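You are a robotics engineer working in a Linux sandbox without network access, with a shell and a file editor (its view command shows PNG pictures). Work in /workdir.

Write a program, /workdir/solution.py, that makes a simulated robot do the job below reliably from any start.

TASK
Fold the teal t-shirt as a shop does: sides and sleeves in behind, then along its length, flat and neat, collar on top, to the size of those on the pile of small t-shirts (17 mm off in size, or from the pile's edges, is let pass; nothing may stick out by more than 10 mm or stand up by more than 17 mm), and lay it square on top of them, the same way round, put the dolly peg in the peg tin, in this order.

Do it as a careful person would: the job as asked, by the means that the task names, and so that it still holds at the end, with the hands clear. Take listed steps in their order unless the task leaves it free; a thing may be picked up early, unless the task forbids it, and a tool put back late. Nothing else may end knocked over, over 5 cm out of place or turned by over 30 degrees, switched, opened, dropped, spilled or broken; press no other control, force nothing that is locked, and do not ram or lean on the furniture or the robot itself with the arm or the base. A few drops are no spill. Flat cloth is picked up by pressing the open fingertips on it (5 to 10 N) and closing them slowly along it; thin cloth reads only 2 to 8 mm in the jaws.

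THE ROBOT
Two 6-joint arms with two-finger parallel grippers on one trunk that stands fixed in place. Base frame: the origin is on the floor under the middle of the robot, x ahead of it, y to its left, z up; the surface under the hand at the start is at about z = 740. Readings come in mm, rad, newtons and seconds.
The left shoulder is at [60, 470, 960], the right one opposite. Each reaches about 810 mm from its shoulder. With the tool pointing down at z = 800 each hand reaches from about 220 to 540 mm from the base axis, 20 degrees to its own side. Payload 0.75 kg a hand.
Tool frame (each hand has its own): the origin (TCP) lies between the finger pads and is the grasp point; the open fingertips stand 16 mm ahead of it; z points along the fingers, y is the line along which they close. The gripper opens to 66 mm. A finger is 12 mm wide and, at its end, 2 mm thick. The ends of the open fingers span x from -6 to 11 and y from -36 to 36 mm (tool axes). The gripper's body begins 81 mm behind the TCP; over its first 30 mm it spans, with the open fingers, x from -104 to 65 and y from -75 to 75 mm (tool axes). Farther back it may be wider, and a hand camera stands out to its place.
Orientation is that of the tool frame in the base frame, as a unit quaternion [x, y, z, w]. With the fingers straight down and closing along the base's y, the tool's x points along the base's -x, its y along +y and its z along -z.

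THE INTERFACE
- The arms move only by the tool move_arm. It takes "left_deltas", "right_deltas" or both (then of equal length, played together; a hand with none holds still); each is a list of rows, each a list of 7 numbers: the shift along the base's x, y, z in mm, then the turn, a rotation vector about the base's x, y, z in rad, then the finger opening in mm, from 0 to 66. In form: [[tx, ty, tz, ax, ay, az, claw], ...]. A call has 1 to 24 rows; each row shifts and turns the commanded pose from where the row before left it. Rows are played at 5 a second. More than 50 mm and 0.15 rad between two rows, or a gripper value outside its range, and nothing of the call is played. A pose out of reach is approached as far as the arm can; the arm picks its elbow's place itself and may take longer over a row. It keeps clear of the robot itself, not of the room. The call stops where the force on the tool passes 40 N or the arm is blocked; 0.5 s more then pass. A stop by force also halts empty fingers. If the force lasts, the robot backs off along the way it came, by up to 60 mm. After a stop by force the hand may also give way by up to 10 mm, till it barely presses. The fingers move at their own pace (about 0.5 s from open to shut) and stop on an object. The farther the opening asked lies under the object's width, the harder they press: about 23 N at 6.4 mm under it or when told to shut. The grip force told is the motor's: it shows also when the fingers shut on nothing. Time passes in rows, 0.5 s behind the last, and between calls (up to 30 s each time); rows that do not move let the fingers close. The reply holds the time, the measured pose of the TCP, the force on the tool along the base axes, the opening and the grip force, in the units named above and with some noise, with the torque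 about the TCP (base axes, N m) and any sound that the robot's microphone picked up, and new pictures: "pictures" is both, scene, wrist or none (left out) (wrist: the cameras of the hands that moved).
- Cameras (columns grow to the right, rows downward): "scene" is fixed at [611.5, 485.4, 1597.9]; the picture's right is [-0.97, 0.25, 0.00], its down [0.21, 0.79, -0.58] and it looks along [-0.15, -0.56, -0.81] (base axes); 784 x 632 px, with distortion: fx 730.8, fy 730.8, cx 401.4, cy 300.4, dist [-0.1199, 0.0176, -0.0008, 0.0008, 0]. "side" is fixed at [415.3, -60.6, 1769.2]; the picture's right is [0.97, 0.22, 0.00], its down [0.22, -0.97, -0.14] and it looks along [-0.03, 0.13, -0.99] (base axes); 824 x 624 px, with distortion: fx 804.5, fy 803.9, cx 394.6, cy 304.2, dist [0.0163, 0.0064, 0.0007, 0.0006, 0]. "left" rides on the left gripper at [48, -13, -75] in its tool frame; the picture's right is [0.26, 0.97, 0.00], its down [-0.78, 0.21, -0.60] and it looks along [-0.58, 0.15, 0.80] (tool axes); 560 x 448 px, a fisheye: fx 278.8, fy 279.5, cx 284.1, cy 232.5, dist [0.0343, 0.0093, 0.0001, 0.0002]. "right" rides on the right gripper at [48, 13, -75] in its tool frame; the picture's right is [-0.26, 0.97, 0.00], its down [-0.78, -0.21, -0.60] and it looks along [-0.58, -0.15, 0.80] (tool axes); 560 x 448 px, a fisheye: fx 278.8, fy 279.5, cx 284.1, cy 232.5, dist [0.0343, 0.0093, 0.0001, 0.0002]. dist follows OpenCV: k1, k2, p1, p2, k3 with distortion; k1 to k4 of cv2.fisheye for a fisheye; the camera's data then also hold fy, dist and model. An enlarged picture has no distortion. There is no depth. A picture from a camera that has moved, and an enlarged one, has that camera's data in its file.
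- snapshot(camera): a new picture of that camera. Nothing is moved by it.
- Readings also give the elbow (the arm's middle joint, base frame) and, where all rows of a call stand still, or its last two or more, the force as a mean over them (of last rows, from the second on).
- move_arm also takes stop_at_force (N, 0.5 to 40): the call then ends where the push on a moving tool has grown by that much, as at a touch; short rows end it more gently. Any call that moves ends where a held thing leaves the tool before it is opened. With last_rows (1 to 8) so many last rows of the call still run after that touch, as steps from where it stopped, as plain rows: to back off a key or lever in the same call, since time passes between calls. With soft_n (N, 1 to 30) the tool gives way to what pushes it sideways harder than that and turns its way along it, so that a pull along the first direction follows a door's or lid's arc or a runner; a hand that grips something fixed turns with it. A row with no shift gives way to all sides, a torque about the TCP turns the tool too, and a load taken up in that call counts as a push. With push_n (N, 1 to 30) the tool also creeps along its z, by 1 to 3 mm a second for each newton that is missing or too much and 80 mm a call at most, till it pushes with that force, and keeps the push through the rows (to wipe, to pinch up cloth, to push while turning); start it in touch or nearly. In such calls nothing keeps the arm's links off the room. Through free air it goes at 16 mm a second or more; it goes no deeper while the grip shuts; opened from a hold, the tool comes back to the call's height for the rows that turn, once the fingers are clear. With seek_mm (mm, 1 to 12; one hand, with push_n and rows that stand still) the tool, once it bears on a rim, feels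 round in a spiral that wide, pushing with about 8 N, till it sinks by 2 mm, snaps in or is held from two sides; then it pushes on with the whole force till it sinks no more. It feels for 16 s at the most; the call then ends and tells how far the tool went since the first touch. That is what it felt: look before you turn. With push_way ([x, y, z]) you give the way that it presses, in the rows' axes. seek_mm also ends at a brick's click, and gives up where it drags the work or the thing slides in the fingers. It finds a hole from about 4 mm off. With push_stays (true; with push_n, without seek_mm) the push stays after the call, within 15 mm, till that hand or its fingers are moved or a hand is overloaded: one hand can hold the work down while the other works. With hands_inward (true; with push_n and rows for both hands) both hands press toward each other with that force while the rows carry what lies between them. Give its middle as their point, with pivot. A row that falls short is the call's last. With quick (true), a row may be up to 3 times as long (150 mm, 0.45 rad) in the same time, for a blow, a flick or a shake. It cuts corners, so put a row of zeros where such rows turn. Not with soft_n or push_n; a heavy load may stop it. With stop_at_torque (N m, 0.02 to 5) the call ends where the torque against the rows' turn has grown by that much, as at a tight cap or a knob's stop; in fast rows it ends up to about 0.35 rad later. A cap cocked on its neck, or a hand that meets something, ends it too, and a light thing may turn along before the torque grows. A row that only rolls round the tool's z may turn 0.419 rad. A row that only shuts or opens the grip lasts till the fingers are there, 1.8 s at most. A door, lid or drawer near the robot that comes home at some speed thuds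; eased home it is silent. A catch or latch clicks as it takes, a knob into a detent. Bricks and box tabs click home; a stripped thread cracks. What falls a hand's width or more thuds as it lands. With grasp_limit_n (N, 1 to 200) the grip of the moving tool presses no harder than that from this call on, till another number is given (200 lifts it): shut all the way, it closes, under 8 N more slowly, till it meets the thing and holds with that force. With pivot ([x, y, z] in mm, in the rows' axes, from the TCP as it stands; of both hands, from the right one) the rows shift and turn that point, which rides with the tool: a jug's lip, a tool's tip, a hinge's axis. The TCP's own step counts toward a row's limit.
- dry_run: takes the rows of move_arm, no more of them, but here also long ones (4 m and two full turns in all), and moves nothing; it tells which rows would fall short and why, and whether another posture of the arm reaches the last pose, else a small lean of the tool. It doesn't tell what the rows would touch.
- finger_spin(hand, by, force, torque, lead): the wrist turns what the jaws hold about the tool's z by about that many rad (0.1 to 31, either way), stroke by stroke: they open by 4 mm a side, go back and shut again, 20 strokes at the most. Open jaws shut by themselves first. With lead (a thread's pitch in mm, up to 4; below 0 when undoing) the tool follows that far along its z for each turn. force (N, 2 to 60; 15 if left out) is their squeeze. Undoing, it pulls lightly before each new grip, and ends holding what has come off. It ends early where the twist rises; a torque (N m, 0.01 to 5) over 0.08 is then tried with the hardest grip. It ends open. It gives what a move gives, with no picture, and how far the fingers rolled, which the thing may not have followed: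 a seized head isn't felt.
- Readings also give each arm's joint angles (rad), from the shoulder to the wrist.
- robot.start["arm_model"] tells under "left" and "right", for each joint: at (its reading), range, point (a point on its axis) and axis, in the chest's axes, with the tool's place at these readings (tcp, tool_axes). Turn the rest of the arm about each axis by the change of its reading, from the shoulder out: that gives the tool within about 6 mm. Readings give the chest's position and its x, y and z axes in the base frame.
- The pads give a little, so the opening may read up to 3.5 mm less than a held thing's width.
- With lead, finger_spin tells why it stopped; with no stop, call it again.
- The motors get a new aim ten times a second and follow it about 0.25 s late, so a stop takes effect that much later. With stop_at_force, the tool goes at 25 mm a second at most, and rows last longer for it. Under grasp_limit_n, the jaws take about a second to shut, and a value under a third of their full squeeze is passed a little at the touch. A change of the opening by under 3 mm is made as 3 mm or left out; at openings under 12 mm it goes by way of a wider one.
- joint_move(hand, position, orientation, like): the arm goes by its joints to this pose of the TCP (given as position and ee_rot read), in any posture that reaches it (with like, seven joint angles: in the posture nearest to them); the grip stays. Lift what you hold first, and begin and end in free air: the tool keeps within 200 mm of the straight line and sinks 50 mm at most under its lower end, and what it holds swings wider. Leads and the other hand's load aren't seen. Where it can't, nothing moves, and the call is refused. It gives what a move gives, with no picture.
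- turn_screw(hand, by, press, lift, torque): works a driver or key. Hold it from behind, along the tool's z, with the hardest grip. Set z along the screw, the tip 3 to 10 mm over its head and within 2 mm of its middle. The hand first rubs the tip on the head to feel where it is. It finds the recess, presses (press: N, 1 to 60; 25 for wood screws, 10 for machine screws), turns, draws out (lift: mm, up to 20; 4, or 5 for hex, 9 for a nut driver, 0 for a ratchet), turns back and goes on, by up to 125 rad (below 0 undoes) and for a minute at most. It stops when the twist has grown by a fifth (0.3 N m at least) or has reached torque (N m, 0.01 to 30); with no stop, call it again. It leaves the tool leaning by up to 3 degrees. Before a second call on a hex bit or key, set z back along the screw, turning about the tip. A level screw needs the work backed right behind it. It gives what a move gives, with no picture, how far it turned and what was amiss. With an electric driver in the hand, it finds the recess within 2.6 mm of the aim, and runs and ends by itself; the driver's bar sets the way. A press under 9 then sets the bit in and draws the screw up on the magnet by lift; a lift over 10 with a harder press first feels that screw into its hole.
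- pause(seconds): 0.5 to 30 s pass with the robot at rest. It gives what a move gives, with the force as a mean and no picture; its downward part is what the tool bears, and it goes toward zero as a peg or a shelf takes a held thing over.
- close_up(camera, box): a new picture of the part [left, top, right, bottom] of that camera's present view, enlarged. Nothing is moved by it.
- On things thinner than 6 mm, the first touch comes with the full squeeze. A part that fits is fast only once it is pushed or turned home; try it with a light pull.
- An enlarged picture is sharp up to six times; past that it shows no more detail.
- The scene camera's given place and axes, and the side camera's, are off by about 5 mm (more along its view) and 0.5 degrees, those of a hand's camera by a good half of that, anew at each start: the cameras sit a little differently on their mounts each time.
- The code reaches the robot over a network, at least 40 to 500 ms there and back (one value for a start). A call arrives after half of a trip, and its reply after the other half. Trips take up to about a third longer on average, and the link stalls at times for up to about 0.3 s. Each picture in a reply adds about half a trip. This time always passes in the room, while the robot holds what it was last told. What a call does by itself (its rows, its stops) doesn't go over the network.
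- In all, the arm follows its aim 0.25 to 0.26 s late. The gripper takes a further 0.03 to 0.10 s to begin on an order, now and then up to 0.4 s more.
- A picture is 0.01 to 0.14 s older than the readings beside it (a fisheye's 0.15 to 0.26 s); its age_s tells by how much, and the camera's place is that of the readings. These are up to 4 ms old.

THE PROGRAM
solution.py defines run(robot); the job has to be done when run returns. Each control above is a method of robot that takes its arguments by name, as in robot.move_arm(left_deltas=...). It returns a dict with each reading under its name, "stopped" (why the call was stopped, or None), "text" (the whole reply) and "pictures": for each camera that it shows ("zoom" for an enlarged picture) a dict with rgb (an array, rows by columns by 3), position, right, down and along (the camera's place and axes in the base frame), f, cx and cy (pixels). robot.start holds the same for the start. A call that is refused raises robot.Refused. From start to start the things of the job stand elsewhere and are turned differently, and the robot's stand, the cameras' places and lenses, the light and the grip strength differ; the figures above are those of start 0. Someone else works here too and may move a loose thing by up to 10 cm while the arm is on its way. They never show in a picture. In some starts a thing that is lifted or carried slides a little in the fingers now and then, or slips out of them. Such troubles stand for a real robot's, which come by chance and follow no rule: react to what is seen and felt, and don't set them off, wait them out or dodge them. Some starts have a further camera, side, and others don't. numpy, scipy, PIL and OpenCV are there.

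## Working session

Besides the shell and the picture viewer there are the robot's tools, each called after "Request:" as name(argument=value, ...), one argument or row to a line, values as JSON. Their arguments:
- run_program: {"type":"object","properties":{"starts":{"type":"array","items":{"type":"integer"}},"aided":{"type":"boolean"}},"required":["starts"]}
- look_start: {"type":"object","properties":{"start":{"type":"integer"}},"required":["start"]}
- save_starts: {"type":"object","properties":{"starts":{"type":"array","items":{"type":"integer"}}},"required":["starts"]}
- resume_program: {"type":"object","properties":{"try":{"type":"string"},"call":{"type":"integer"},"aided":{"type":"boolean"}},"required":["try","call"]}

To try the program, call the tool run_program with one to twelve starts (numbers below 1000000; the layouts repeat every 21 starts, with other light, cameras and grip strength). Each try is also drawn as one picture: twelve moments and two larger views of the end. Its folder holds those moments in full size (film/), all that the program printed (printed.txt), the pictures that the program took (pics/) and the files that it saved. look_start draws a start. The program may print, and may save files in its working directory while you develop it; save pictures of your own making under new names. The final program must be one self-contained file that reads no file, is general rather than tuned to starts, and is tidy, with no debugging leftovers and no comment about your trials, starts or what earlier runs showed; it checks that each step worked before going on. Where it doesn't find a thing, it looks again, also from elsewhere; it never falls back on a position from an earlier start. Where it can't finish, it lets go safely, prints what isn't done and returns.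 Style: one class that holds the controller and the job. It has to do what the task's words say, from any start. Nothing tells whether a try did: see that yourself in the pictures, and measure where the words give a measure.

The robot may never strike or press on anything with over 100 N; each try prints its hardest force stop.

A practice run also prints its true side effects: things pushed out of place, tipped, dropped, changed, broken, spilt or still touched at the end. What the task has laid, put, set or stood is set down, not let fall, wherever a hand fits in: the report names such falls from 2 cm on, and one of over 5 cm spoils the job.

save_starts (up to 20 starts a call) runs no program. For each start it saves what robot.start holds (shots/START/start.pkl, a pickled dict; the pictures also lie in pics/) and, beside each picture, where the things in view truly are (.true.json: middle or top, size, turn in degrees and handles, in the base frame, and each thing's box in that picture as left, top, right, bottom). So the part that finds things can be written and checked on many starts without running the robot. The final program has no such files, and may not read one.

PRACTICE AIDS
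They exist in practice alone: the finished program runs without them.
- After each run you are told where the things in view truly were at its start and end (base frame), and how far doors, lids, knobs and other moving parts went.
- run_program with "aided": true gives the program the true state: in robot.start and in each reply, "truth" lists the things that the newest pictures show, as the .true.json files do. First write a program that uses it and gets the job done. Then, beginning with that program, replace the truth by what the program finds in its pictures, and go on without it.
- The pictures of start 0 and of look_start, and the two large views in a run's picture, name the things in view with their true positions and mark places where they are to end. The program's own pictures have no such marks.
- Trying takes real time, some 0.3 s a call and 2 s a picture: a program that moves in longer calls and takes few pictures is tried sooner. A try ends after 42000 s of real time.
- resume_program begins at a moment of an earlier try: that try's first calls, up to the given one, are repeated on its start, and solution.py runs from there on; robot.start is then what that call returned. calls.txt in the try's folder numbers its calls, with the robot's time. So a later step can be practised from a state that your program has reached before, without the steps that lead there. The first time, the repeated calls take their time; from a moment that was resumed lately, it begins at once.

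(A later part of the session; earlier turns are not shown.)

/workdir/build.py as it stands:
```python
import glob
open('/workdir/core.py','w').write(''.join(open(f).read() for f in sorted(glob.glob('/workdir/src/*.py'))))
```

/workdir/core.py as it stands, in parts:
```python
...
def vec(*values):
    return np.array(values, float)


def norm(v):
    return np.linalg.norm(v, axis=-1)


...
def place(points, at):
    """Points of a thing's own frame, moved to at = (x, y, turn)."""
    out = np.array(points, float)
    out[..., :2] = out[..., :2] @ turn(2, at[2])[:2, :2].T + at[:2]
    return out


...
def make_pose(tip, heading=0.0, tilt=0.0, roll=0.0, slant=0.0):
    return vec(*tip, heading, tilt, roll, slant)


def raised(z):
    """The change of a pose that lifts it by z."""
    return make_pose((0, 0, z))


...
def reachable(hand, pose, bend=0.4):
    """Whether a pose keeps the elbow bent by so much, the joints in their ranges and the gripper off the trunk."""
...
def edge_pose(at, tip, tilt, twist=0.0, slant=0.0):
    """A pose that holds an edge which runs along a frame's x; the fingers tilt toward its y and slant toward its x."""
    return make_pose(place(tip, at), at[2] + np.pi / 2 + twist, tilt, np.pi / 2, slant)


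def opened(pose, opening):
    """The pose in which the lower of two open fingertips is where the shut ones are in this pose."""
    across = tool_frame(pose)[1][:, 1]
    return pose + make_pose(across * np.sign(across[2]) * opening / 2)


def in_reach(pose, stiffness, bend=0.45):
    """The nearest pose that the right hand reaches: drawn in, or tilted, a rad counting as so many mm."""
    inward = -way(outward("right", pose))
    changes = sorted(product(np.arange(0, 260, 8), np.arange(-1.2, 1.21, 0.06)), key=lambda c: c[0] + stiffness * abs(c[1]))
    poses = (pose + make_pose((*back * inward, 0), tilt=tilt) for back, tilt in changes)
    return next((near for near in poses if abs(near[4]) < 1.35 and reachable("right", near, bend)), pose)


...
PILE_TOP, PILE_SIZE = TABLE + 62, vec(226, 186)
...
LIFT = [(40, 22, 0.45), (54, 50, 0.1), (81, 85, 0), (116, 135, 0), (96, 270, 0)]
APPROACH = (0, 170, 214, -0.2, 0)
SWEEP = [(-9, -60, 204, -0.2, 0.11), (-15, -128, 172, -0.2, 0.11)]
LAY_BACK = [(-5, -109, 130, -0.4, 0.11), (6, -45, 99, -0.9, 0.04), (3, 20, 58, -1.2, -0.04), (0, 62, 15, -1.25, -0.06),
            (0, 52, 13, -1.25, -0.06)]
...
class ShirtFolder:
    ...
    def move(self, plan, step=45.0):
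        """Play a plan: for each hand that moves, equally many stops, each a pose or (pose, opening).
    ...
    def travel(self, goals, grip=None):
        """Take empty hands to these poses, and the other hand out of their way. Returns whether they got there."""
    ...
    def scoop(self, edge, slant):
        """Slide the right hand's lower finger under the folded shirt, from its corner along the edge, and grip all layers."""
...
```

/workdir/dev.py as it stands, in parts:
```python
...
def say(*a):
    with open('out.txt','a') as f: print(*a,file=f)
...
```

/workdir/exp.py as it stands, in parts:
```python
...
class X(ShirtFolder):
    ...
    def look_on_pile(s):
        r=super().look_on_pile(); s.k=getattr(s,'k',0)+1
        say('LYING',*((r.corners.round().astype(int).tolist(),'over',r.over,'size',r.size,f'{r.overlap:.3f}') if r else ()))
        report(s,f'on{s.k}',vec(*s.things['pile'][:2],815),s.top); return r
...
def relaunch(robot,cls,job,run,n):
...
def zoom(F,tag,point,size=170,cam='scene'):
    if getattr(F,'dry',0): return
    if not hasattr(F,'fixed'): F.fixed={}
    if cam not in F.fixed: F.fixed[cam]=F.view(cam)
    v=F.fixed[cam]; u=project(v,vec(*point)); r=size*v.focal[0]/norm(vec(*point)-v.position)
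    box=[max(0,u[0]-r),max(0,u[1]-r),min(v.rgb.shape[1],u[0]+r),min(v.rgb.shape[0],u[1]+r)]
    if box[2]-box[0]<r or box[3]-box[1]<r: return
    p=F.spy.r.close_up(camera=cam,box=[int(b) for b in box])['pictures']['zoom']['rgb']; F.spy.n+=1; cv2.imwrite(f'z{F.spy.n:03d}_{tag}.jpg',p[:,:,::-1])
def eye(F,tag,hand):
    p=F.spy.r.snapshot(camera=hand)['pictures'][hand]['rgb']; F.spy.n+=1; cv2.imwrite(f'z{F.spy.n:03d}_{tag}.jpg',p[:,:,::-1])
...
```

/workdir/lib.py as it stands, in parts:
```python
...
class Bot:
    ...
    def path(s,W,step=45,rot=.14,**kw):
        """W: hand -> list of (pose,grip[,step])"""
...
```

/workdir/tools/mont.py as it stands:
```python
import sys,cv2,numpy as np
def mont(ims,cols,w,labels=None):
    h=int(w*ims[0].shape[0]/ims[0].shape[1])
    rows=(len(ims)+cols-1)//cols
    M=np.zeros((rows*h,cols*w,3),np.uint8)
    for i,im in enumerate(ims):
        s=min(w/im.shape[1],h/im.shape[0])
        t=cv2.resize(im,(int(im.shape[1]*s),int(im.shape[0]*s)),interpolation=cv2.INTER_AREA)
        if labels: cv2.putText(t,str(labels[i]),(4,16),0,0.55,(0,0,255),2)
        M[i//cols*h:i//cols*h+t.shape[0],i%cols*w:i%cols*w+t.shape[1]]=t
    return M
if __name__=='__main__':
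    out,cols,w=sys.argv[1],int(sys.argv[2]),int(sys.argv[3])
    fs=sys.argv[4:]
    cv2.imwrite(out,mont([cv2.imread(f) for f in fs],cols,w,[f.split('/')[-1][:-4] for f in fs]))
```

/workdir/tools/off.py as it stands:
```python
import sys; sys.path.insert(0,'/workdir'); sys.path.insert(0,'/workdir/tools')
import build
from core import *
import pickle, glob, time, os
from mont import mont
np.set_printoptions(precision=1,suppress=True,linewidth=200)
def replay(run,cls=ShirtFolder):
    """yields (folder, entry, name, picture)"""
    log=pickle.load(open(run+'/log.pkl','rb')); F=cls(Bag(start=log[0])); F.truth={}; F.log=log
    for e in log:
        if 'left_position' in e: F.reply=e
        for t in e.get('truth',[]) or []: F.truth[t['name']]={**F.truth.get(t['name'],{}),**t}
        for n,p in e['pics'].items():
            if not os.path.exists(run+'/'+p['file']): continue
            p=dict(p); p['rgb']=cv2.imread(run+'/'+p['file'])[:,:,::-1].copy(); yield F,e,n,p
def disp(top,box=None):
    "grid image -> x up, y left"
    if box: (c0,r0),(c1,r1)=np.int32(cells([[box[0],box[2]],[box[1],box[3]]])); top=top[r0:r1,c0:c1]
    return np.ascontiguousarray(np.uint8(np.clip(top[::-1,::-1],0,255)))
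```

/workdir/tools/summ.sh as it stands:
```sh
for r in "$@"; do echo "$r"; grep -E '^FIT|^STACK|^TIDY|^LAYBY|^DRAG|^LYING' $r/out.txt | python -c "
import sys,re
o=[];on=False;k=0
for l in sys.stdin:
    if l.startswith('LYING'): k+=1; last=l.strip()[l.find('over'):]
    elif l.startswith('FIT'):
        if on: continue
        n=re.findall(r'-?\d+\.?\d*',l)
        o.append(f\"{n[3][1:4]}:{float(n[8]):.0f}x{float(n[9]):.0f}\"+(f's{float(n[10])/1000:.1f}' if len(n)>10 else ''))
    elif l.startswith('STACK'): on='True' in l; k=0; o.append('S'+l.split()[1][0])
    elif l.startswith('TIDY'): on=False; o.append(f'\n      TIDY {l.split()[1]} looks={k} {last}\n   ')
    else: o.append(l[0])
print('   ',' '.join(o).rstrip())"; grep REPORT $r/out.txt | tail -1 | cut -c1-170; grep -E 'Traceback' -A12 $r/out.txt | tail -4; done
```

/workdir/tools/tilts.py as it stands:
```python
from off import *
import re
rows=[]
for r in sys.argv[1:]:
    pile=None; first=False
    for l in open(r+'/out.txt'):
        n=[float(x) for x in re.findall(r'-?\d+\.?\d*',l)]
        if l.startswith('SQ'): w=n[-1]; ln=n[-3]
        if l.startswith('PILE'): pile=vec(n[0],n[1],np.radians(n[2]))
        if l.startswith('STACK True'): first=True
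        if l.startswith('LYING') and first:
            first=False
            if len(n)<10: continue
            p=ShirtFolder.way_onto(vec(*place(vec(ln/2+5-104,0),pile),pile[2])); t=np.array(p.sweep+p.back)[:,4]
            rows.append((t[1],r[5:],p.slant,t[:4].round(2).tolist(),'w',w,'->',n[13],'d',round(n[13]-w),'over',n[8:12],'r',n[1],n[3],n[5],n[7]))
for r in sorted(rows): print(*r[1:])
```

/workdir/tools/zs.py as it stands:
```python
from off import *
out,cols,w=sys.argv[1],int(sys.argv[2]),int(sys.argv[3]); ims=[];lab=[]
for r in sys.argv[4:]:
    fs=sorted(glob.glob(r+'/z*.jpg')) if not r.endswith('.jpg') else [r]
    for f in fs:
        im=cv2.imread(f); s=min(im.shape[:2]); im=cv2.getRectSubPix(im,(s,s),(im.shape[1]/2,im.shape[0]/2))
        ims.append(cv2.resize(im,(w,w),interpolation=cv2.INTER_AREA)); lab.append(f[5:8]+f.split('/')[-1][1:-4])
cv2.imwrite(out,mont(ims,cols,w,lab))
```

```bash
cd /workdir; bash tools/summ.sh runs/048_*; PYTHONPATH=$PYTHONPATH:/workdir python tools/tilts.py runs/048_*; rm -f a.png; fs=""; for r in runs/048_*; do fs="$fs $(ls $r/z*.jpg | grep -E 'folded|hang|on1\.' | tail -3) $(ls $r/z*_on*.jpg | tail -1)"; done; python tools/zs.py a.png 8 240 $fs
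```

```text
runs/048_start192
    .23:194x243s0.0 D .27:199x291s0.0 L .75:404x376s0.9 L .91:434x393s3.5 L .90:434x382s3.5 .92:441x300 .93:436x196 .87:219x197 .89:219x204 ST 
      TIDY True looks=4 over [-7.4  7.2 -4.2 -1.8] size [219.2 186.3] 0.935
REPORT on4 com [-7. -5.] neck [96.  3.] [[-100, -78], [81, -104], [93, 75], [-104, 80]] z 13.0 36.0 slab [542.0, -644.0] -61.0
runs/048_start197
    .23:204x240s0.0 L .75:426x373s1.3 L .92:434x406s5.1 .93:436x301 .93:437x198 .87:216x208 .87:220x208 ST 
      TIDY True looks=4 over [ 6.9  1.5 -2.6 -4.2] size [230.6 182. ] 0.931
REPORT on4 com [-15.  -1.] neck [100. -14.] [[-121, -81], [101, -93], [85, 75], [-107, 77]] z 13.0 38.0 slab [549.0, -680.0] -94.0
runs/048_start206
    .24:240x210s0.0 D .25:276x195s0.0 L .76:400x399s1.9 L .89:436x358s2.0 L .87:408x371s3.2 L .91:413x414s5.3 .93:422x336 .91:430x196 .89:230x196 .88:237x197 ST 
      TIDY True looks=4 over [-8.  -1.7  4.2 -5.7] size [222.2 178.5] 0.930
REPORT on4 com [-3. -5.] neck [112.  -3.] [[-101, -85], [105, -92], [94, 75], [-101, 65]] z 13.0 38.0 slab [605.0, -589.0] -68.0
runs/048_start227
    .23:240x206s0.0 L .69:407x388s0.9 L .93:434x430s6.4 .93:433x326 .92:431x193 .93:228x189 .94:231x188 ST 
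      TIDY True looks=4 over [-6.8  1.8  4.7 -1.4] size [224.3 187.5] 0.961
REPORT on4 com [-9. -5.] neck [104.   6.] [[-98, -85], [101, -92], [98, 81], [-113, 65]] z 13.0 36.0 slab [606.0, -589.0] -68.0
runs/048_start244
    .21:196x238s0.0 D .21:177x242s0.0 L .70:405x339s0.7 L .88:433x377s2.7 L .85:417x366s1.6 L .82:404x378s3.4 L .85:406x368s2.8 .85:402x341 .82:410x209 .90:221x209 .87:233x212 ST 
      TIDY False looks=11 over [-1.1 14.2  1.3 18. ] size [226.6 217.6] 0.865
REPORT on11 com [-10.   3.] neck [90.  0.] [[-76, -141], [96, -90], [84, 111], [-108, 74]] z 6.0 38.0 slab [735.0, -242.0] -50.0
runs/048_start265
    .23:202x238s0.0 D .22:212x207s0.0 L .49:349x303s0.0 L .82:398x444s4.9 L .91:426x406s5.6 .88:419x360 .80:418x198 .91:229x206 .87:240x208 ST 
      TIDY False looks=17 over [ 7.  -1.  25.3 12.4] size [260.1 196.5] 0.850
REPORT on17 com [-2.  3.] neck [114. -33.] [[-117, -103], [103, -73], [138, 41], [-70, 92]] z 12.0 35.0 slab [734.0, -242.0] -50.0
runs/048_start286
    .22:198x236s0.0 D .22:187x257s0.0 L .74:412x359s1.1 L .91:431x406s5.6 .92:426x313 .91:426x190 .91:225x191 .90:230x200 ST 
      TIDY True looks=9 over [-7.  -4.7 -1.6  9.8] size [218.2 190.7] 0.882
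REPORT on9 com [-1.  6.] neck [ 90. -27.] [[-102, -68], [98, -65], [97, 68], [-79, 92]] z 14.0 42.0 slab [734.0, -243.0] -49.0
runs/048_start307
    .22:213x231s0.0 D .22:188x248s0.0 L .70:369x362s0.7 L .92:428x390s4.7 .89:426x334 .87:418x182 .91:235x188 .88:245x186 ST 
      TIDY False looks=16 over [ 7.8  8.9 19.6 15.9] size [248.3 209.6] 0.848
REPORT on16 com [-5.  0.] neck [120.  25.] [[-125, -103], [92, -96], [127, 71], [-93, 99]] z 10.0 29.0 slab [733.0, -237.0] -52.0
runs/048_start328
    .22:201x235s0.0 D .21:188x248s0.0 L .68:389x360s1.0 L .92:427x380s3.1 L .90:418x384s3.6 .90:416x330 .84:414x201 .85:238x213 .82:246x218 ST 
      TIDY False looks=7 over [21.5 15.2 12.1 -5.8] size [258.4 198.2] 0.825
REPORT on7 com [-3. -8.] neck [117. -27.] [[-82, -87], [119, -84], [97, 56], [-144, 76]] z 15.0 51.0 slab [735.0, -242.0] -49.0
runs/048_start349
    .22:245x185s0.0 D .21:246x180s0.0 L .50:347x299s0.0 L .84:382x430s5.5 L .90:426x381s3.8 L .90:419x370s3.2 .89:428x323 .86:427x174 .89:222x196 .87:229x196 ST 
      TIDY False looks=11 over [-4.2 16.4  6.  19.9] size [235.2 224.7] 0.828
REPORT on11 com [-13.  15.] neck [104.  21.] [[-109, -91], [61, -91], [114, 67], [-91, 117]] z 8.0 31.0 slab [735.0, -242.0] -50.0
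048_start328 0.5 [-1.1, -1.34, -1.18, -1.08] w 193.2 -> 179.5 d -14 over [22.1, 1.1, -1.4, -5.9] r -4.0 -4.0 -2.0 -2.0
048_start265 0.5 [-1.04, -1.28, -1.24, -1.02] w 188.9 -> 182.1 d -7 over [4.9, 15.8, 11.3, -18.2] r -25.0 -25.0 -13.0 -14.0
048_start286 0.5 [-1.04, -1.22, -1.18, -1.14] w 189.0 -> 190.6 d 2 over [-5.2, 12.3, 10.2, -3.0] r -25.0 -24.0 -1.0 -3.0
048_start307 0.5 [-1.04, -1.22, -1.18, -1.2] w 175.1 -> 197.4 d 22 over [9.4, 17.2, 18.9, -2.0] r -22.0 -21.0 -6.0 -6.0
048_start244 0.5 [-0.98, -1.1, -1.06, -1.02] w 182.3 -> 214.0 d 32 over [-17.2, 24.0, 4.1, 9.5] r 0.0 0.0 -11.0 -12.0
048_start349 0.5 [-0.98, -1.1, -1.12, -1.02] w 181.0 -> 237.0 d 56 over [-21.5, 42.2, -1.6, 4.8] r -22.0 -21.0 -5.0 -6.0
048_start206 0 [-0.44, -0.62, -0.52, -0.9] w 190.6 -> 187.6 d -3 over [-11.6, 1.0, 0.5, 0.6] r 1.0 1.0 1.0 1.0
048_start227 0 [-0.5, -0.62, -0.52, -0.9] w 181.5 -> 187.9 d 6 over [-8.7, 2.8, 1.3, -0.2] r -2.0 -2.0 0.0 0.0
048_start192 0 [-0.26, -0.44, -0.4, -0.9] w 193.8 -> 183.5 d -10 over [-7.7, 3.4, -12.7, -1.9] r -8.0 -7.0 8.0 7.0
048_start197 0 [-0.2, -0.26, -0.4, -0.9] w 201.6 -> 178.2 d -23 over [6.3, 5.6, -4.5, -8.2] r -12.0 -11.0 -1.0 -1.0
```

View /workdir/a.png

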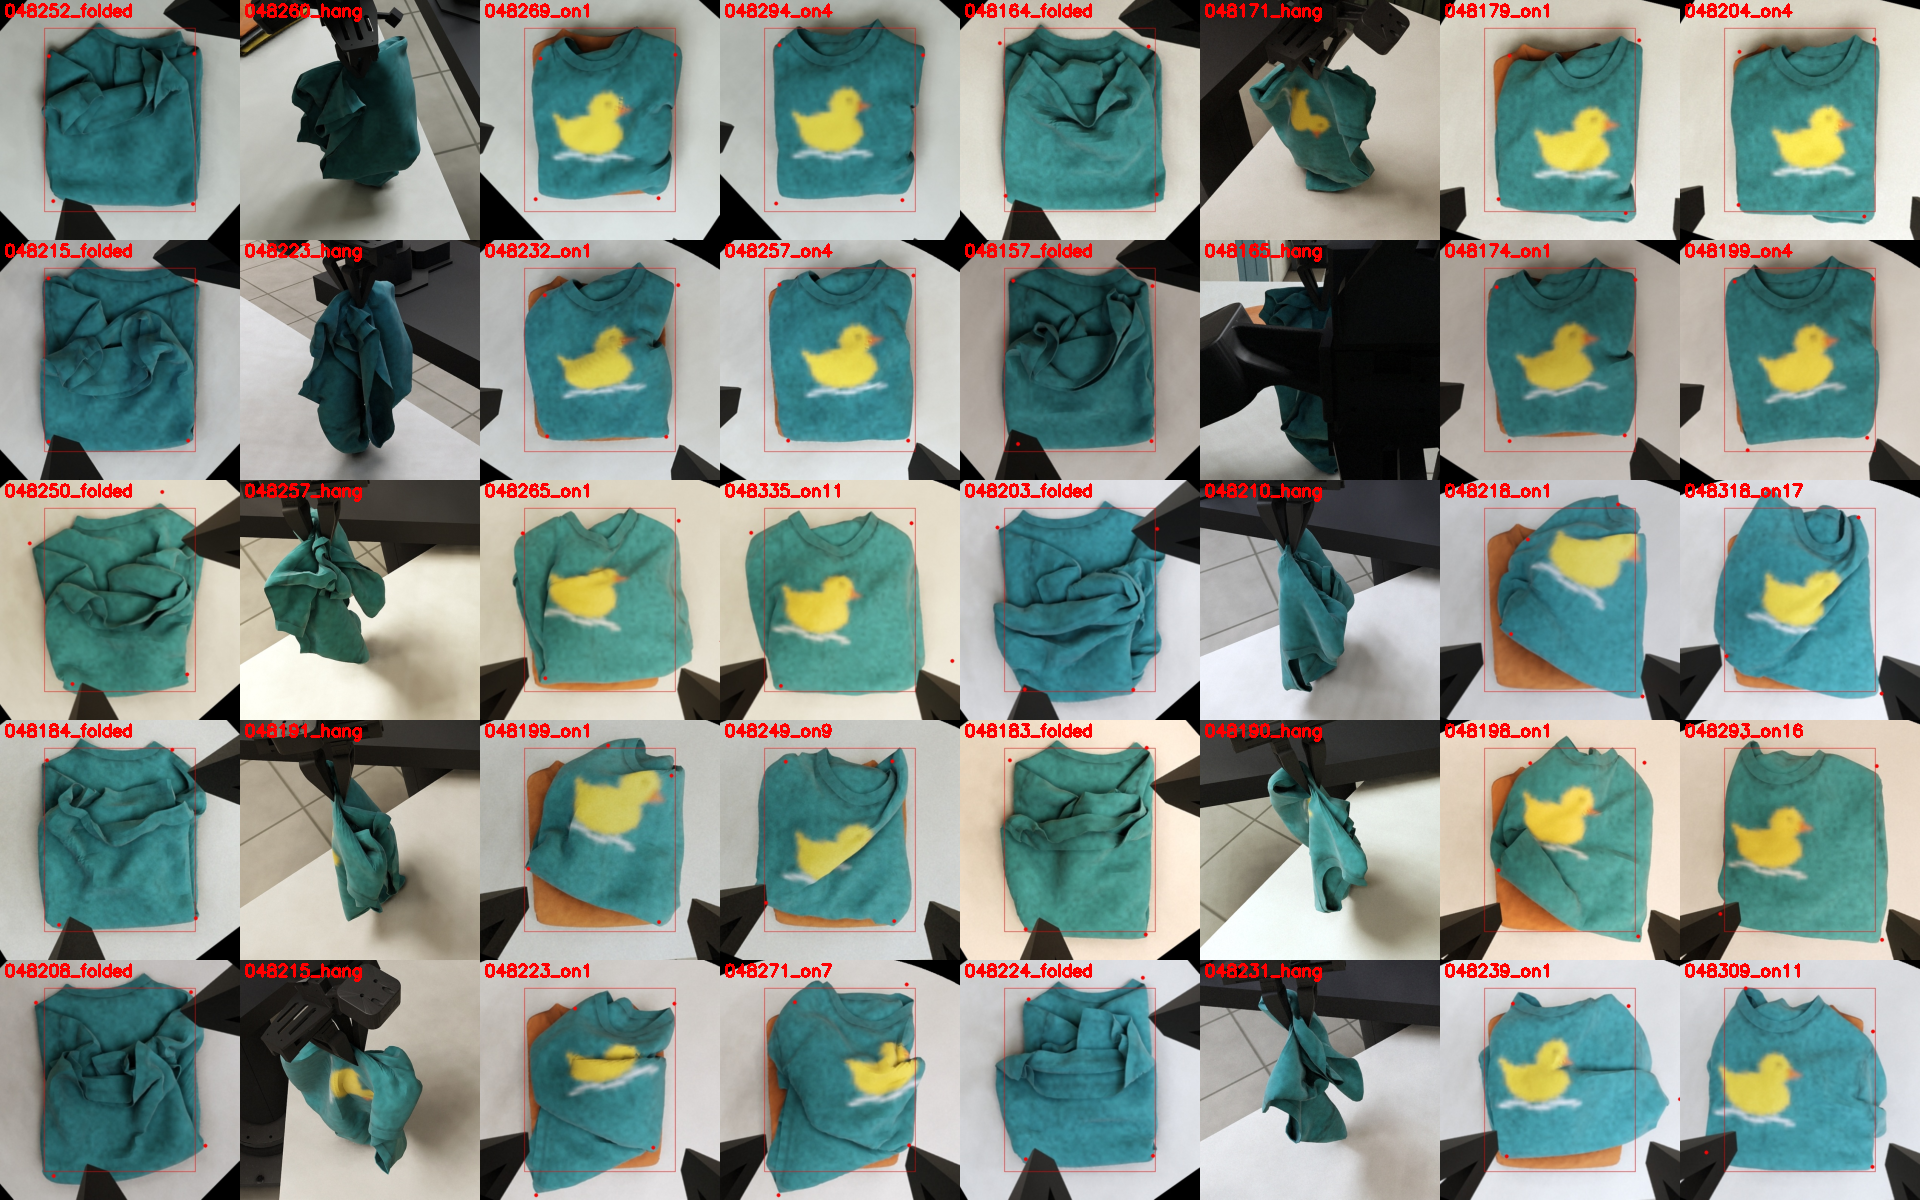

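```bash
cd /workdir; cp -r src src_old49; cat xs.py; cat dev.py | head -90; sed -n 1,40p src/a_geometry.py; grep -n "" runs/047_start202/calls.txt | sed -n 290,312p | cut -c1-110; ls runs/047_start202 | head -80 | tr '\n' ' '
```

```text
from exp import *
QUAD=np.array([(1,1),(1,-1),(-1,-1),(-1,1)],float)
def corner_offsets(cloth,at,pile):
    pts=border(FOLDED); out=[]
    for end in(1,-1):
        mid=vec(55*end,0); a=settle(cloth.depth,pts[pts[:,0]*end>15]-mid,vec(*place(mid,at),at[2]))
        out+=[unplace(place(q*vec(90,80)-mid,a),pile)-q*vec(90,80) for q in QUAD if q[0]==end]
    return np.array(out)
def look(F):
    r=F.look_on_pile(); c=cloth_map([F.top],PILE_TOP+14); p=F.things['pile']
    r.corners=corner_offsets(c,vec(*place(r.off[:2],p),p[2]+r.off[2]),p); say('CORNERS',r.corners.round().astype(int).tolist()); return r
def lay_on(F,dx,approach,sweep,back):
    core.SWEEP,core.LAY_BACK=sweep,back; pile=F.things['pile']
    goal=vec(*place(vec(dx,0),pile),pile[2]); path=F.way_onto(goal); x,y,z,*an=approach
    F.move({'right':[in_reach(edge_pose(goal,(x,y,PILE_TOP+z),*an,path.slant),200)]},48)
    F.move({'right':path.sweep},35); zoom(F,'swept',vec(*pile[:2],865),170)
    F.move({'right':path.back[:2]},25); zoom(F,'back',vec(*pile[:2],845),170); F.move({'right':path.back[2:]},25)
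    end=opened(path.back[-1],28)
    out=[in_reach(end+make_pose(place(s,vec(0,0,pile[2]))),30,.3) for s in((-8,SCOOP+16,12),(-8,SCOOP+22,90))]
    F.move({'right':[(end,36),*out]},step=22)
def smooth(F,n,z=3,gain=1.3):
    pile=F.things['pile']
    for i in range(n+1):
        r=look(F); d=r.corners-QUAD*(QUAD*r.corners).mean(0)
        out=np.maximum(-d*QUAD,0); k=norm(out).argmax()
        if i==n or norm(out[k])<6: break
        push=out[k]*QUAD[k]*.6-.4*d[k]; L=min(gain*norm(push)+12,50); end=QUAD[k]*vec(62,50)+unit(push)*min(L/2,20); p=end-L*unit(push)
        F.touch([(*p,53),(*p,z),(*end,z),(*end,60)],24,outward('right',pile),CAMERA_DOWN)
def pat(F,pts,z=9,op=60,a=-np.pi/2):
    F.touch([(*p,h) for p in pts for h in(50,z,50)],op,F.things['pile'][2]+a); look(F)
import sys,os,re,time,pickle,traceback; sys.path.insert(0,'/workdir')
from core import *
import core
np.set_printoptions(precision=1,suppress=True,linewidth=200)
def say(*a):
    with open('out.txt','a') as f: print(*a,file=f)
START=int(re.search(r"start(\d+)",os.getcwd()+'start0').group(1))
class Spy:
    def __init__(s,robot):
        s.r=robot; s.start=robot.start; s.Refused=robot.Refused; s.log=[]; s.n=0; s.truth={}; s.F=None; s.note(robot.start,'start',{},0)
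    def note(s,r,name,kw,dt):
        for t in r.get('truth',[]) or []: s.truth[t['name']]={**s.truth.get(t['name'],{}),**t}
        e={k:v for k,v in r.items() if k!='pictures'}; e['call']=(name,kw); e['n']=s.n; e['dt']=dt; e['pics']={}
        if s.F: e['errors']=s.F.errors; e['things']=s.F.things; e['homes']=s.F.homes; e['arms']={h:Bag(**vars(a)) for h,a in s.F.arms.items()}
        for c,p in r.get('pictures',{}).items():
            e['pics'][c]={k:v for k,v in p.items() if k!='rgb'}; e['pics'][c]['file']=f'p{s.n:03d}_{c}.jpg'
            cv2.imwrite(e['pics'][c]['file'],p['rgb'][:,:,::-1],[cv2.IMWRITE_JPEG_QUALITY,97,cv2.IMWRITE_JPEG_SAMPLING_FACTOR,cv2.IMWRITE_JPEG_SAMPLING_FACTOR_444])
        s.log.append(pickle.loads(pickle.dumps(e)))
    def save(s): pickle.dump(s.log,open('log.pkl','wb'))
    def __getattr__(s,name):
        def call(**kw):
            t=time.time(); r=getattr(s.r,name)(**kw); s.n+=1; s.note(r,name,kw,time.time()-t)
            if name=='move_arm':
                F=s.F; F.reply=r; who=[f.name for f in traceback.extract_stack() if 'core' in f.filename or 'solution' in f.filename][-3:-1]
                o=f"#{s.n} {'/'.join(who)} t={r['time_s']} real={time.time()-t:.0f}"
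                for h in HANDS:
                    if h+'_deltas' in kw: o+=f" {h[0]}:{F.tip(h).round()} t{F.arms[h].pose[4]:.1f} e={(F.tip(h)-F.arms[h].pose[:3]).round()} Fz={r[h+'_wrist_force'][2]:.0f} g={r[h+'_finger_gap']}"
                say(o)
                x=[l[:230] for l in r['text'].split('\n') if not l.startswith(('left_','right_','chest','time','left joints','right joints','stops so'))]
                if any(x): say('    !!',x)
            return r
        return call
def launch(robot,cls,job):
    spy=Spy(robot); F=cls(spy); spy.F=F; F.spy=spy
    try: job(F)
    except Exception: say(traceback.format_exc()); print(traceback.format_exc()[-300:])
    finally: spy.save()
def state(F): return {k:v for k,v in vars(F).items() if k not in('robot','spy','reply','cloth')}
def shirt(F,tag):
    t=F.spy.truth.get('teal t-shirt',{})
    say('== ',tag,f"n={F.spy.n} area={F.cloth.area:.0f} hid={F.cloth.hidden:.2f} duck={len(F.cloth.duck)}",t.get('own_corners'),t.get('neck'),t.get('centre'),t.get('top_z'))
    num=0;den=1e-12
    for v in F.cloth.views:
        w=from_above(v,v.free,TABLE+4)*sharpness(v)**2*(6 if v.name=='side' else 1); num=num+w[...,None]*from_above(v,v.rgb/F.white[v.name]*220,TABLE+4); den=den+w
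    c=Bag(**vars(F.cloth)); c.views=None; c.depth=None; c.top=np.uint8(np.clip(num/den[...,None],0,255)); c.tag=tag; c.truth=t; c.n=F.spy.n; c.bench=F.bench
    pickle.dump(c,open(f'm{F.spy.n:03d}.pkl','wb'))
"""Fold the teal t-shirt, lay it on the pile, then put the dolly peg in the peg tin.

Lengths are in mm and angles in rad, in the base frame. A hand pose is the array
[x, y, z, heading, tilt, roll, slant]: where the fingertips are, the way the hand leans, how far
it leans from straight down, its turn about the fingers, and its turn about their closing line.
"""
import re
from contextlib import suppress
from itertools import islice, permutations, product
from types import SimpleNamespace as Bag

import cv2
import numpy as np
from scipy import ndimage
from scipy.optimize import least_squares
from scipy.spatial.transform import Rotation

HANDS = ("left", "right")
SIDE = {"left": 1.0, "right": -1.0}
TABLE = 740.0

# The arm: links, joint axes, and how its soft joints lag (degrees; plain, and per unit of load).
SHOULDER = {hand: np.array([60.0, 470.0 * SIDE[hand], 960.0]) for hand in HANDS}
UPPER_ARM, FOREARM, WRIST, FINGERTIP = 305.9, 300.0, 199.7, 16.0
JOINT_AXES = (2, 1, 1, 0, 1, 0)
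TOOL_AXES = np.array([[0.0, 0, 1], [0, 1, 0], [-1, 0, 0]])
SAG = np.radians([0, -1.28, -0.35, 0, -0.5, 0])
FRICTION = np.radians([0.22, 0.54, 0.13, 0.22, 0.28, 0.25])
LOAD_FRICTION = np.radians([0, 0.66, 0.81, 0, 0.3, 0])

# The front top edge of the trunk, which is wider than the table.
TRUNK = np.array([160.0, 0, 840])
# Balls (x, y, z, radius in tool axes) that cover a gripper with its brackets.
GRIPPER = np.array([
    [2, 0, 0, 22], [0, -18, -35, 32], [0, 18, -35, 32], [0, -50, -92, 36], [0, 50, -92, 36],
    [45, 0, -90, 36], [-60, 0, -105, 34], [-104, 0, -118, 44], [0, 0, -130, 50], [0, 0, -190, 50]], float)
# Outline of one finger as its camera sees it (tool axes, y from the finger's inner face).
FINGER = np.array([
    [-5, -1, 17], [-5, 3, 17], [8, -1, 17], [26, -4, -62], [22, 46, -70], [-20, -3, -70],
    [-12, 50, -44], [-12, 30, -24], [14, 46, -38]], float)
290:290 531.9 s snapshot
291:291 532.0 s snapshot
292:292 532.1 s snapshot
293:293 532.3 s snapshot
294:294 537.7 s move_arm
295:295 537.8 s snapshot
296:296 539.8 s move_arm
297:297 539.9 s snapshot
298:298 545.1 s move_arm
299:299 550.1 s move_arm
300:300 550.2 s snapshot
301:301 553.0 s move_arm
302:302 553.1 s snapshot
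303:303 553.2 s close_up
304:304 557.6 s move_arm
305:305 558.8 s move_arm
306:306 561.4 s move_arm
307:307 563.1 s move_arm
308:308 567.0 s move_arm
309:309 567.1 s snapshot
310:310 567.3 s close_up
311:311 568.9 s move_arm
312:312 571.5 s move_arm
calls.txt film film.png log.pkl m064.pkl m075.pkl m095.pkl m116.pkl m138.pkl m151.pkl m167.pkl m172.pkl m196.pkl m214.pkl m234.pkl m252.pkl m265.pkl m280.pkl m293.pkl m376.pkl m392.pkl m415.pkl m441.pkl m453.pkl m476.pkl m488.pkl m512.pkl m534.pkl m554.pkl m574.pkl m587.pkl m599.pkl m617.pkl m630.pkl out.txt p000_left.jpg p000_right.jpg p000_scene.jpg p000_side.jpg p002_scene.jpg p003_side.jpg p005_left.jpg p006_right.jpg p008_left.jpg p009_right.jpg p012_left.jpg p013_right.jpg p016_left.jpg p018_left.jpg p020_left.jpg p022_right.jpg p024_right.jpg p026_right.jpg p028_right.jpg p030_right.jpg p032_left.jpg p039_left.jpg p041_left.jpg p043_right.jpg p050_left.jpg p052_left.jpg p059_left.jpg p061_left.jpg p062_right.jpg p063_scene.jpg p064_side.jpg p066_left.jpg p072_left.jpg p073_right.jpg p074_scene.jpg p075_side.jpg p077_left.jpg p078_right.jpg p092_left.jpg p093_right.jpg p094_scene.jpg p095_side.jpg p098_left.jpg p099_right.jpg p113_left.jpg 
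```

```bash
cd /workdir; grep -nE "^#1[5-9][0-9]|^SQ|^PILE|^FIT|^==" runs/048_start286/out.txt | cut -c1-170 | sed -n 8,60p; sed -n 160,186p runs/048_start286/calls.txt | tr '\n' ';'
```

```text
83:FIT [300.2  81.2] 0.3 0.916 [  -5.3 -204.8] [425.5 201.1] size [430.8 406. ] sleeve 5560.0
95:==  checked n=133 area=106116 hid=0.00 duck=0 [[310.0, -51.0, 744.0], [312.0, 132.0, 764.0], [614.0, 143.0, 763.0], [616.0, -97.0, 741.0]] [712.0, 86.0, 742.0] [516.0,
96:FIT [292.   89.6] 1.0 0.926 [  -1.8 -216.4] [424.5  96.9] size [426.2 313.3]
104:==  checked n=145 area=71612 hid=0.00 duck=0 [[309.0, 69.0, 763.0], [302.0, 106.0, 764.0], [604.0, 129.0, 764.0], [577.0, 36.0, 776.0]] [705.0, 78.0, 742.0] [509.0, 7
105:FIT [282.6  81.7] 0.5 0.913 [  1.9 -97. ] [427.4  93.1] size [425.5 190.1]
107:SQ [282.5  84.9] -0.2 [  1.3 -95.4] [426.8  94.6] size [425.6 189.9] width 181.4
112:#152 move/<genexpr> t=284.3 real=13 l:[308. 140. 745.] t0.1 e=[2. 1. 3.] Fz=10 g=43.7 r:[308.  22. 751.] t0.6 e=[4. 2. 8.] Fz=10 g=43.7
113:#153 move/<genexpr> t=285.5 real=19 l:[309. 140. 744.] t0.1 e=[2. 0. 3.] Fz=11 g=3.7 r:[310.  25. 751.] t0.6 e=[7. 4. 8.] Fz=8 g=3.0
114:#154 move/<genexpr> t=290.0 real=67 l:[536. 140. 879.] t0.8 e=[-79.  -7.  86.] Fz=-1 g=3.7 r:[532.  36. 877.] t1.0 e=[-78.   4.  82.] Fz=4 g=2.6
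115:#155 move/<genexpr> t=294.2 real=51 l:[615. 149. 792.] t0.8 e=[ 0.  1. -1.] Fz=3 g=3.7 r:[610.  35. 795.] t1.0 e=[-0.  3. -0.] Fz=6 g=2.6
116:#156 move/<genexpr> t=297.0 real=41 l:[643. 151. 843.] t0.9 e=[-2.  2. -0.] Fz=-5 g=39.6 r:[608.  33. 844.] t1.0 e=[-2.  1. -1.] Fz=-6 g=39.6
117:#157 move/<genexpr> t=301.8 real=7 l:[ 461.  214. 1161.] t0.4 e=[ 1. -1.  1.] Fz=-6 g=65.5 r:[ 461. -215. 1161.] t0.4 e=[1. 0. 1.] Fz=-6 g=65.9
118:==  checked n=161 area=39860 hid=0.00 duck=0 [[648.0, 50.0, 750.0], [659.0, 132.0, 776.0], [605.0, 129.0, 759.0], [581.0, 37.0, 764.0]] [704.0, 79.0, 742.0] [579.0, 8
119:FIT [586.9  88. ] -2.5 0.919 [-110.3  -97.2] [115.1  94.2] size [225.4 191.4]
120:#162 move/<genexpr> t=309.1 real=4 l:[497. 168. 801.] t0.1 e=[-2.  2. -0.] Fz=3 g=35.5 r:[491.  15. 797.] t0.7 e=[-2.  0. -6.] Fz=2 g=35.5
121:#165 move/<genexpr> t=311.0 real=22 l:[500. 168. 747.] t0.1 e=[1. 1. 6.] Fz=10 g=41.4 r:[497.   6. 751.] t0.7 e=[4. 1. 8.] Fz=10 g=41.4
122:#166 move/<genexpr> t=313.0 real=37 l:[501. 168. 747.] t0.1 e=[1. 1. 6.] Fz=9 g=4.1 r:[497.   6. 750.] t0.7 e=[4. 1. 7.] Fz=5 g=4.1
123:#167 move/<genexpr> t=315.1 real=36 l:[382. 110. 759.] t0.1 e=[-0. -0.  2.] Fz=-4 g=4.1 r:[433. -45. 760.] t0.7 e=[ 0. -1.  1.] Fz=-7 g=4.1
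124:#168 move/<genexpr> t=317.1 real=24 l:[381. 110. 808.] t0.1 e=[-1. -0.  1.] Fz=-5 g=25.9 r:[434. -45. 810.] t0.7 e=[ 0. -2.  1.] Fz=-5 g=25.9
125:#169 move/<genexpr> t=320.5 real=3 l:[ 424.  167. 1024.] t0.4 e=[ -36.  -48. -136.] Fz=-4 g=65.9 r:[ 448. -134. 1024.] t0.4 e=[ -12.   81. -136.] Fz=-5 g=65.9
126:#170 move/<genexpr> t=323.9 real=2 l:[ 462.  215. 1159.] t0.4 e=[ 2.  0. -1.] Fz=-8 g=65.9 r:[ 462. -215. 1159.] t0.4 e=[ 2.  0. -1.] Fz=-10 g=65.9
127:==  checked n=174 area=40396 hid=0.00 duck=0 [[557.0, 48.0, 748.0], [538.0, 126.0, 777.0], [492.0, 107.0, 757.0], [499.0, 14.0, 765.0]] [602.0, 92.0, 742.0] [482.0, 5
128:FIT [489.8  65. ] 18.2 0.908 [-110.5 -104.6] [119.   94.9] size [229.5 199.5]
129:SQ [490.5  63. ] 14.8 [-113.9 -100.3] [116.1  96.9] size [230.  197.2] width 189.0
130:#175 move/<genexpr> t=329.7 real=3 l:[ 299.  471. 1080.] t0.0 e=[-1.  1.  0.] Fz=4 g=65.9 r:[ 593. -296. 1102.] t0.5 e=[ 3. -1.  2.] Fz=-9 g=65.9
131:#177 move/<genexpr> t=331.8 real=1 r:[ 612. -398. 1075.] t0.6 e=[-0. -1.  0.] Fz=1 g=65.9
132:#179 move/<genexpr> t=337.0 real=3 r:[ 637. -333. 1039.] t0.5 e=[-18. -52.  30.] Fz=-4 g=65.9
133:#180 move/<genexpr> t=341.7 real=3 r:[ 656. -281. 1008.] t0.5 e=[ 0.  0. -1.] Fz=-5 g=65.9
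134:PILE [ 734.2 -241.4] 40.9 [([734.0, -242.0], 40), ([745.0, -239.0], 42), ([738.0, -240.0], 39)]
135:#182 move/<genexpr> t=344.7 real=2 r:[466.  32. 991.] t0.5 e=[ 0.  0. -1.] Fz=-6 g=65.9
138:#185 move/<genexpr> t=349.4 real=3 r:[444. -47. 797.] t0.9 e=[-1. -1.  0.] Fz=4 g=62.2
139:#186 move/<genexpr> t=350.6 real=1 r:[446. -46. 768.] t0.9 e=[ 0. -1. -0.] Fz=5 g=62.2
140:#187 move/<genexpr> t=353.2 real=20 r:[524.  18. 770.] t0.9 e=[ 0. -2.  0.] Fz=4 g=62.2
141:#188 move/<genexpr> t=354.7 real=21 r:[519.  13. 752.] t0.8 e=[2. 3. 7.] Fz=7 g=7.8
142:#189 move/<genexpr> t=358.7 real=63 r:[ 440.   -6. 1013.] t0.0 e=[-0.  1. -0.] Fz=-6 g=7.4
143:#192 move/<genexpr> t=360.5 real=23 r:[ 598. -126. 1013.] t-0.2 e=[-3. -2. -3.] Fz=-7 g=7.4
144:#193 move/<genexpr> t=363.1 real=43 r:[ 820. -339.  946.] t-1.2 e=[ 1. -1. -2.] Fz=3 g=7.0
145:#194 move/<genexpr> t=366.1 real=57 r:[ 712. -190.  822.] t-0.8 e=[-0.  2.  7.] Fz=6 g=7.0
146:#195 move/<genexpr> t=368.4 real=32 r:[ 673. -160.  922.] t-0.8 e=[-1.  1.  6.] Fz=-4 g=36.3
148:#196 move/<genexpr> t=373.2 real=3 r:[ 583. -265.  935.] t0.5 e=[-78.  12. -74.] Fz=-2 g=65.9
149:#197 move/<genexpr> t=377.8 real=3 r:[ 661. -278. 1010.] t0.5 e=[-0. -0.  1.] Fz=6 g=65.9
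150:FIT [ 756.6 -246.6] 33.8 0.832 [-113.8  -88.4] [112.3 102.2] size [226.1 190.6]
159:FIT [ 756.3 -235.1] 38.1 0.814 [-116.7  -91.7] [106.7 101.9] size [223.4 193.6]
167:FIT [ 754.1 -236.3] 38.8 0.824 [-116.6  -93.3] [107.  103.7] size [223.7 197. ]
175:FIT [ 753.4 -234.8] 38.1 0.827 [-115.8  -95.9] [108.4 101.1] size [224.1 197. ]
183:FIT [ 755.2 -234.5] 27.2 0.842 [-106.4 -109.1] [108.7  88.2] size [215.1 197.4]
191:FIT [ 746.5 -235.9] 35.5 0.873 [-107.9 -102.6] [108.4  90.1] size [216.3 192.7]
199:FIT [ 736.9 -236.1] 43.3 0.868 [-111.5  -94.6] [106.4  91.6] size [218.  186.2]
207:FIT [ 735.4 -238.7] 40.7 0.879 [-111.5  -91.3] [106.5  92.8] size [217.9 184.2]
222:FIT [ 735.3 -233.5] 42.3 0.882 [-113.6  -92. ] [104.6  98.7] size [218.2 190.7]
160 302.1 s snapshot;161 302.2 s snapshot;162 309.1 s move_arm;163 309.2 s snapshot;164 309.3 s snapshot;165 311.0 s move_arm;166 313.0 s move_arm;167 315.1 s move_arm;168 317.1 s move_arm;169 320.5 s move_arm;170 323.9 s move_arm;171 323.9 s snapshot;172 324.0 s snapshot;173 324.2 s snapshot;174 324.3 s snapshot;175 329.7 s move_arm;176 329.8 s snapshot;177 331.8 s move_arm;178 331.9 s snapshot;179 337.0 s move_arm;180 341.7 s move_arm;181 341.8 s snapshot;182 344.7 s move_arm;183 344.8 s snapshot;184 344.9 s close_up;185 349.4 s move_arm;186 350.6 s move_arm;
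```

```bash
cd /workdir; cat > /tmp/t.py <<'EOF'
from off import *
np.set_printoptions(precision=2)
pile=vec(734,-241,.71); goal=vec(*place(vec(16,0),pile),pile[2]); t=time.time()
for s in(.5,.7,.85,1.0,1.15):
    W=[edge_pose(goal,(x,y,PILE_TOP+z),*a,s) for x,y,z,*a in [APPROACH]+SWEEP+LAY_BACK]; P=[in_reach(p,30) for p in W]
    print(s,np.array(P)[:,4],norm((np.array(P)-W)[:,:2]))
    edge=vec(*place(vec(12,-95),vec(490,63,.26)),.26)
    print('   scoop',[reachable('right',opened(edge_pose(edge,(x,y,744+z),.95,-s),62)) for x,y,z in((-92,-15,25),(0,28,2))],[round(norm((in_reach(p,3000,.6)-p)[:2])) for y,z,tilt in LIFT for p in[edge_pose(edge,(0,y,744+z),tilt,-s*tilt/.82,s*(1-tilt/.82))]])
EOF
PYTHONPATH=$PYTHONPATH:/workdir/tools python /tmp/t.py
```

```text
0.5 [-1.28 -1.1  -1.28 -1.18 -1.14 -1.02 -0.83 -0.77] [0. 0. 0. 0. 0. 0. 0. 0.]
   scoop [np.True_, np.True_] [0, 16, 32, 64, 96]
0.7 [-0.2  -0.74 -0.98 -0.88 -0.9  -1.2  -1.25 -1.25] [0. 0. 0. 0. 0. 0. 0. 0.]
   scoop [np.True_, np.True_] [0, 0, 0, 32, 56]
0.85 [-0.2  -0.56 -0.8  -0.7  -1.2  -1.2  -1.25 -1.25] [0. 0. 0. 0. 0. 0. 0. 0.]
   scoop [False, False] [0, 0, 0, 16, 32]
1.0 [-0.2  -0.38 -0.74 -0.58 -0.42 -0.06 -1.13 -0.05] [ 0.  0.  0.  0.  0.  0.  0. 88.]
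   scoop [False, False] [0, 0, 0, 0, 8]
1.15 [ 0.22 -0.2  -0.68 -0.52 -0.48 -0.06 -0.05 -0.11] [0. 0. 0. 0. 0. 0. 0. 0.]
   scoop [False, False] [0, 0, 0, 0, 0]
```

```bash
cd /workdir; cat > xr.py <<'EOF'
from exp import *
def stack(F,folded,slant,twist,approach,sweep,back,drop=24,scoop=36,from_collar=104,stiff=30):
    pile=F.things['pile']; core.SCOOP=scoop
    edge=vec(*place(vec(folded.high[0]-from_collar,-folded.width/2),folded.at),folded.at[2])
    goal=vec(*place(vec((folded.high[0]-folded.low[0])/2+5-from_collar,0),pile),pile[2])
    def P(x,y,z,tilt,tw,s=slant):
        p=edge_pose(goal,(x,y,PILE_TOP+z),tilt,tw,s); return in_reach(p-raised(drop*max(p[4]-in_reach(p,stiff)[4],0)),stiff)
    say('scoop',F.scoop(edge,twist)); floor=F.arms['right'].floor
    lift=[in_reach(edge_pose(edge,(0,y,floor+z),tilt,-twist*tilt/.82,twist*(1-tilt/.82)),3000,.6) for y,z,tilt in LIFT]
    F.move({'right':lift},35); F.move({'right':[P(*approach)]},48); zoom(F,'hang',F.tip('right')-vec(0,0,90),180)
    F.move({'right':[P(*p) for p in sweep]},35); zoom(F,'swept',vec(*pile[:2],865),170); eye(F,'eye','left')
    B=[P(*p) for p in back]; F.move({'right':B},25)
    end=opened(B[-1],28)
    out=[in_reach(end+make_pose(place(s,vec(0,0,pile[2]))),30,.3) for s in((-8,scoop+16,12),(-8,scoop+22,90))]
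    F.move({'right':[(end,36),*out]},step=22)
    return F.look_on_pile()
def watch(F):
    F.travel({'left':make_pose((620,150,1000),-1.1,1.0)},66)
F286=Bag(at=vec(490.5,63,np.radians(14.8)),low=vec(-113.9,-100),high=vec(116.1,97),width=189)
EOF
cat > solution.py <<'EOF'
import sys; sys.path.insert(0,'/workdir')
from xr import *
def job(F):
    stack(F,F286,.7,.7,APPROACH,[(0,-60,204,-.2,0),(0,-128,172,-.2,0)],[(0,-109,130,-.4,0),(0,-45,99,-.9,0),*LAY_BACK[2:]])
def run(robot): relaunch(robot,X,job,'048_start286',181)
EOF
```

```text
(no output)
```

Request:
resume_program(
  try="048_start286",
  call=181,
  aided=true,
)

```text
start 286: the program ran to its end; ended at 380 s after 18 calls; force stops 0; side effects: child tee on the floor; picture: runs/049_start286/film.png
truly, at the start (base frame, mm): teal t-shirt middle [513.0, 48.0, 766.0], its own corners (two of the hem, then the upper outer ends) [[530.0, 58.0, 741.0], [464.0, 67.0, 741.0], [422.0, 72.0, 745.0], [612.0, 54.0, 741.0]], the middle of its top edge [423.0, 119.0, 741.0], 24% lying open; dolly peg middle [243.0, 97.0, 747.0], turned -139.0 degrees; peg tin top [290.0, 256.0, 744.0], turned -64.0 degrees; peg tin middle [290.0, 256.0, 765.0], turned -64.0 degrees
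truly, at the end (base frame, mm): teal t-shirt middle [431.0, -295.0, 21.0], its own corners (two of the hem, then the upper outer ends) [[470.0, -295.0, 2.0], [583.0, -368.0, 2.0], [460.0, -317.0, 25.0], [465.0, -230.0, 1.0]], the middle of its top edge [436.0, -159.0, 24.0], 28% lying open; dolly peg middle [422.0, 457.0, 747.0], turned 180.0 degrees; peg tin top [605.0, 458.0, 744.0], turned -90.0 degrees; folded orange t-shirt middle [734.0, -242.0, 792.0], turned -50.0 degrees; folded grey t-shirt middle [745.0, -239.0, 771.0], turned -48.0 degrees; folded yellow t-shirt middle [738.0, -240.0, 750.0], turned -51.0 degrees
```

```bash
cd /workdir; cut -c1-200 runs/049_start286/out.txt
```

```text
#182 move/<genexpr> t=345.6 real=2 r:[ 544. -153.  934.] t0.9 e=[  95. -106.  137.] Fz=-1 g=62.2
#183 move/<genexpr> t=349.1 real=2 r:[447. -46. 797.] t0.9 e=[-2.  1. -1.] Fz=4 g=62.2
#184 move/<genexpr> t=350.3 real=5 r:[448. -46. 768.] t0.9 e=[-1.  1. -1.] Fz=6 g=62.2
#185 move/<genexpr> t=353.0 real=15 r:[528.  17. 770.] t0.9 e=[ 1. -2.  1.] Fz=5 g=62.2
#186 move/<genexpr> t=354.6 real=13 r:[521.  12. 753.] t0.8 e=[3. 2. 8.] Fz=7 g=8.5
scoop True
#187 move/<genexpr> t=359.0 real=52 r:[ 466.   25. 1012.] t0.0 e=[ 0.  1. -1.] Fz=-6 g=7.8
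#188 move/<genexpr> t=363.3 real=63 r:[ 600. -184.  992.] t-0.2 e=[-230.  200.  -24.] Fz=3 g=7.8
#189 move/<genexpr> t=365.7 real=42 r:[ 503. -310.  943.] t-0.2 e=[-327.   74.  -73.] Fz=0 g=7.8
    !! ['right hand out of reach, approached as far as the arm can: row 9 (row 9: joint 5 at its end (1 is at the shoulder); short by 13.0 mm and 0.105 rad)']
#191 move/<genexpr> t=367.0 real=19 r:[ 494. -310.  933.] t-0.2 e=[-140. -150.  -41.] Fz=-0 g=7.8
    !! ['right hand out of reach, approached as far as the arm can: row 1 (row 1: joint 5 at its end (1 is at the shoulder); short by 8.0 mm and 0.052 rad)']
#193 move/<genexpr> t=369.4 real=45 r:[ 475. -308.  945.] t-0.0 e=[-29.  50. 130.] Fz=0 g=7.8
    !! ['right hand out of reach, approached as far as the arm can: row 6 (row 6: joint 5 at its end (1 is at the shoulder); short by 3.0 mm and 0.105 rad)']
#194 move/<genexpr> t=370.7 real=17 r:[ 472. -310.  935.] t0.3 e=[-43.  79.  30.] Fz=-3 g=35.5
    !! ['right hand out of reach, approached as far as the arm can: row 1 (row 1: joint 5 at its end (1 is at the shoulder); short by 17.0 mm and 0.087 rad)']
#195 move/<genexpr> t=371.5 real=8 r:[ 472. -309.  933.] t0.5 e=[-184.  -28.  -76.] Fz=-1 g=35.5
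    !! ['right hand out of reach, approached as far as the arm can: row 1 (row 1: joint 5 at its end (1 is at the shoulder); short by 6.0 mm and 0.07 rad)']
#197 move/<genexpr> t=379.4 real=3 r:[ 653. -283. 1008.] t0.5 e=[-3. -2. -1.] Fz=-6 g=65.9
LYING
REPORT on1 com [-266.  154.] neck [-175.  255.] [[-198, -10], [-140, 274], [-248, 255], [-331, 80]] z -781.0 -733.0 slab [734.0, -242.0] -50.0
TIPS [[-236, 129, -800], [-197, 1, -800], [-258, 119, -777], [-198, 182, -801]]
```

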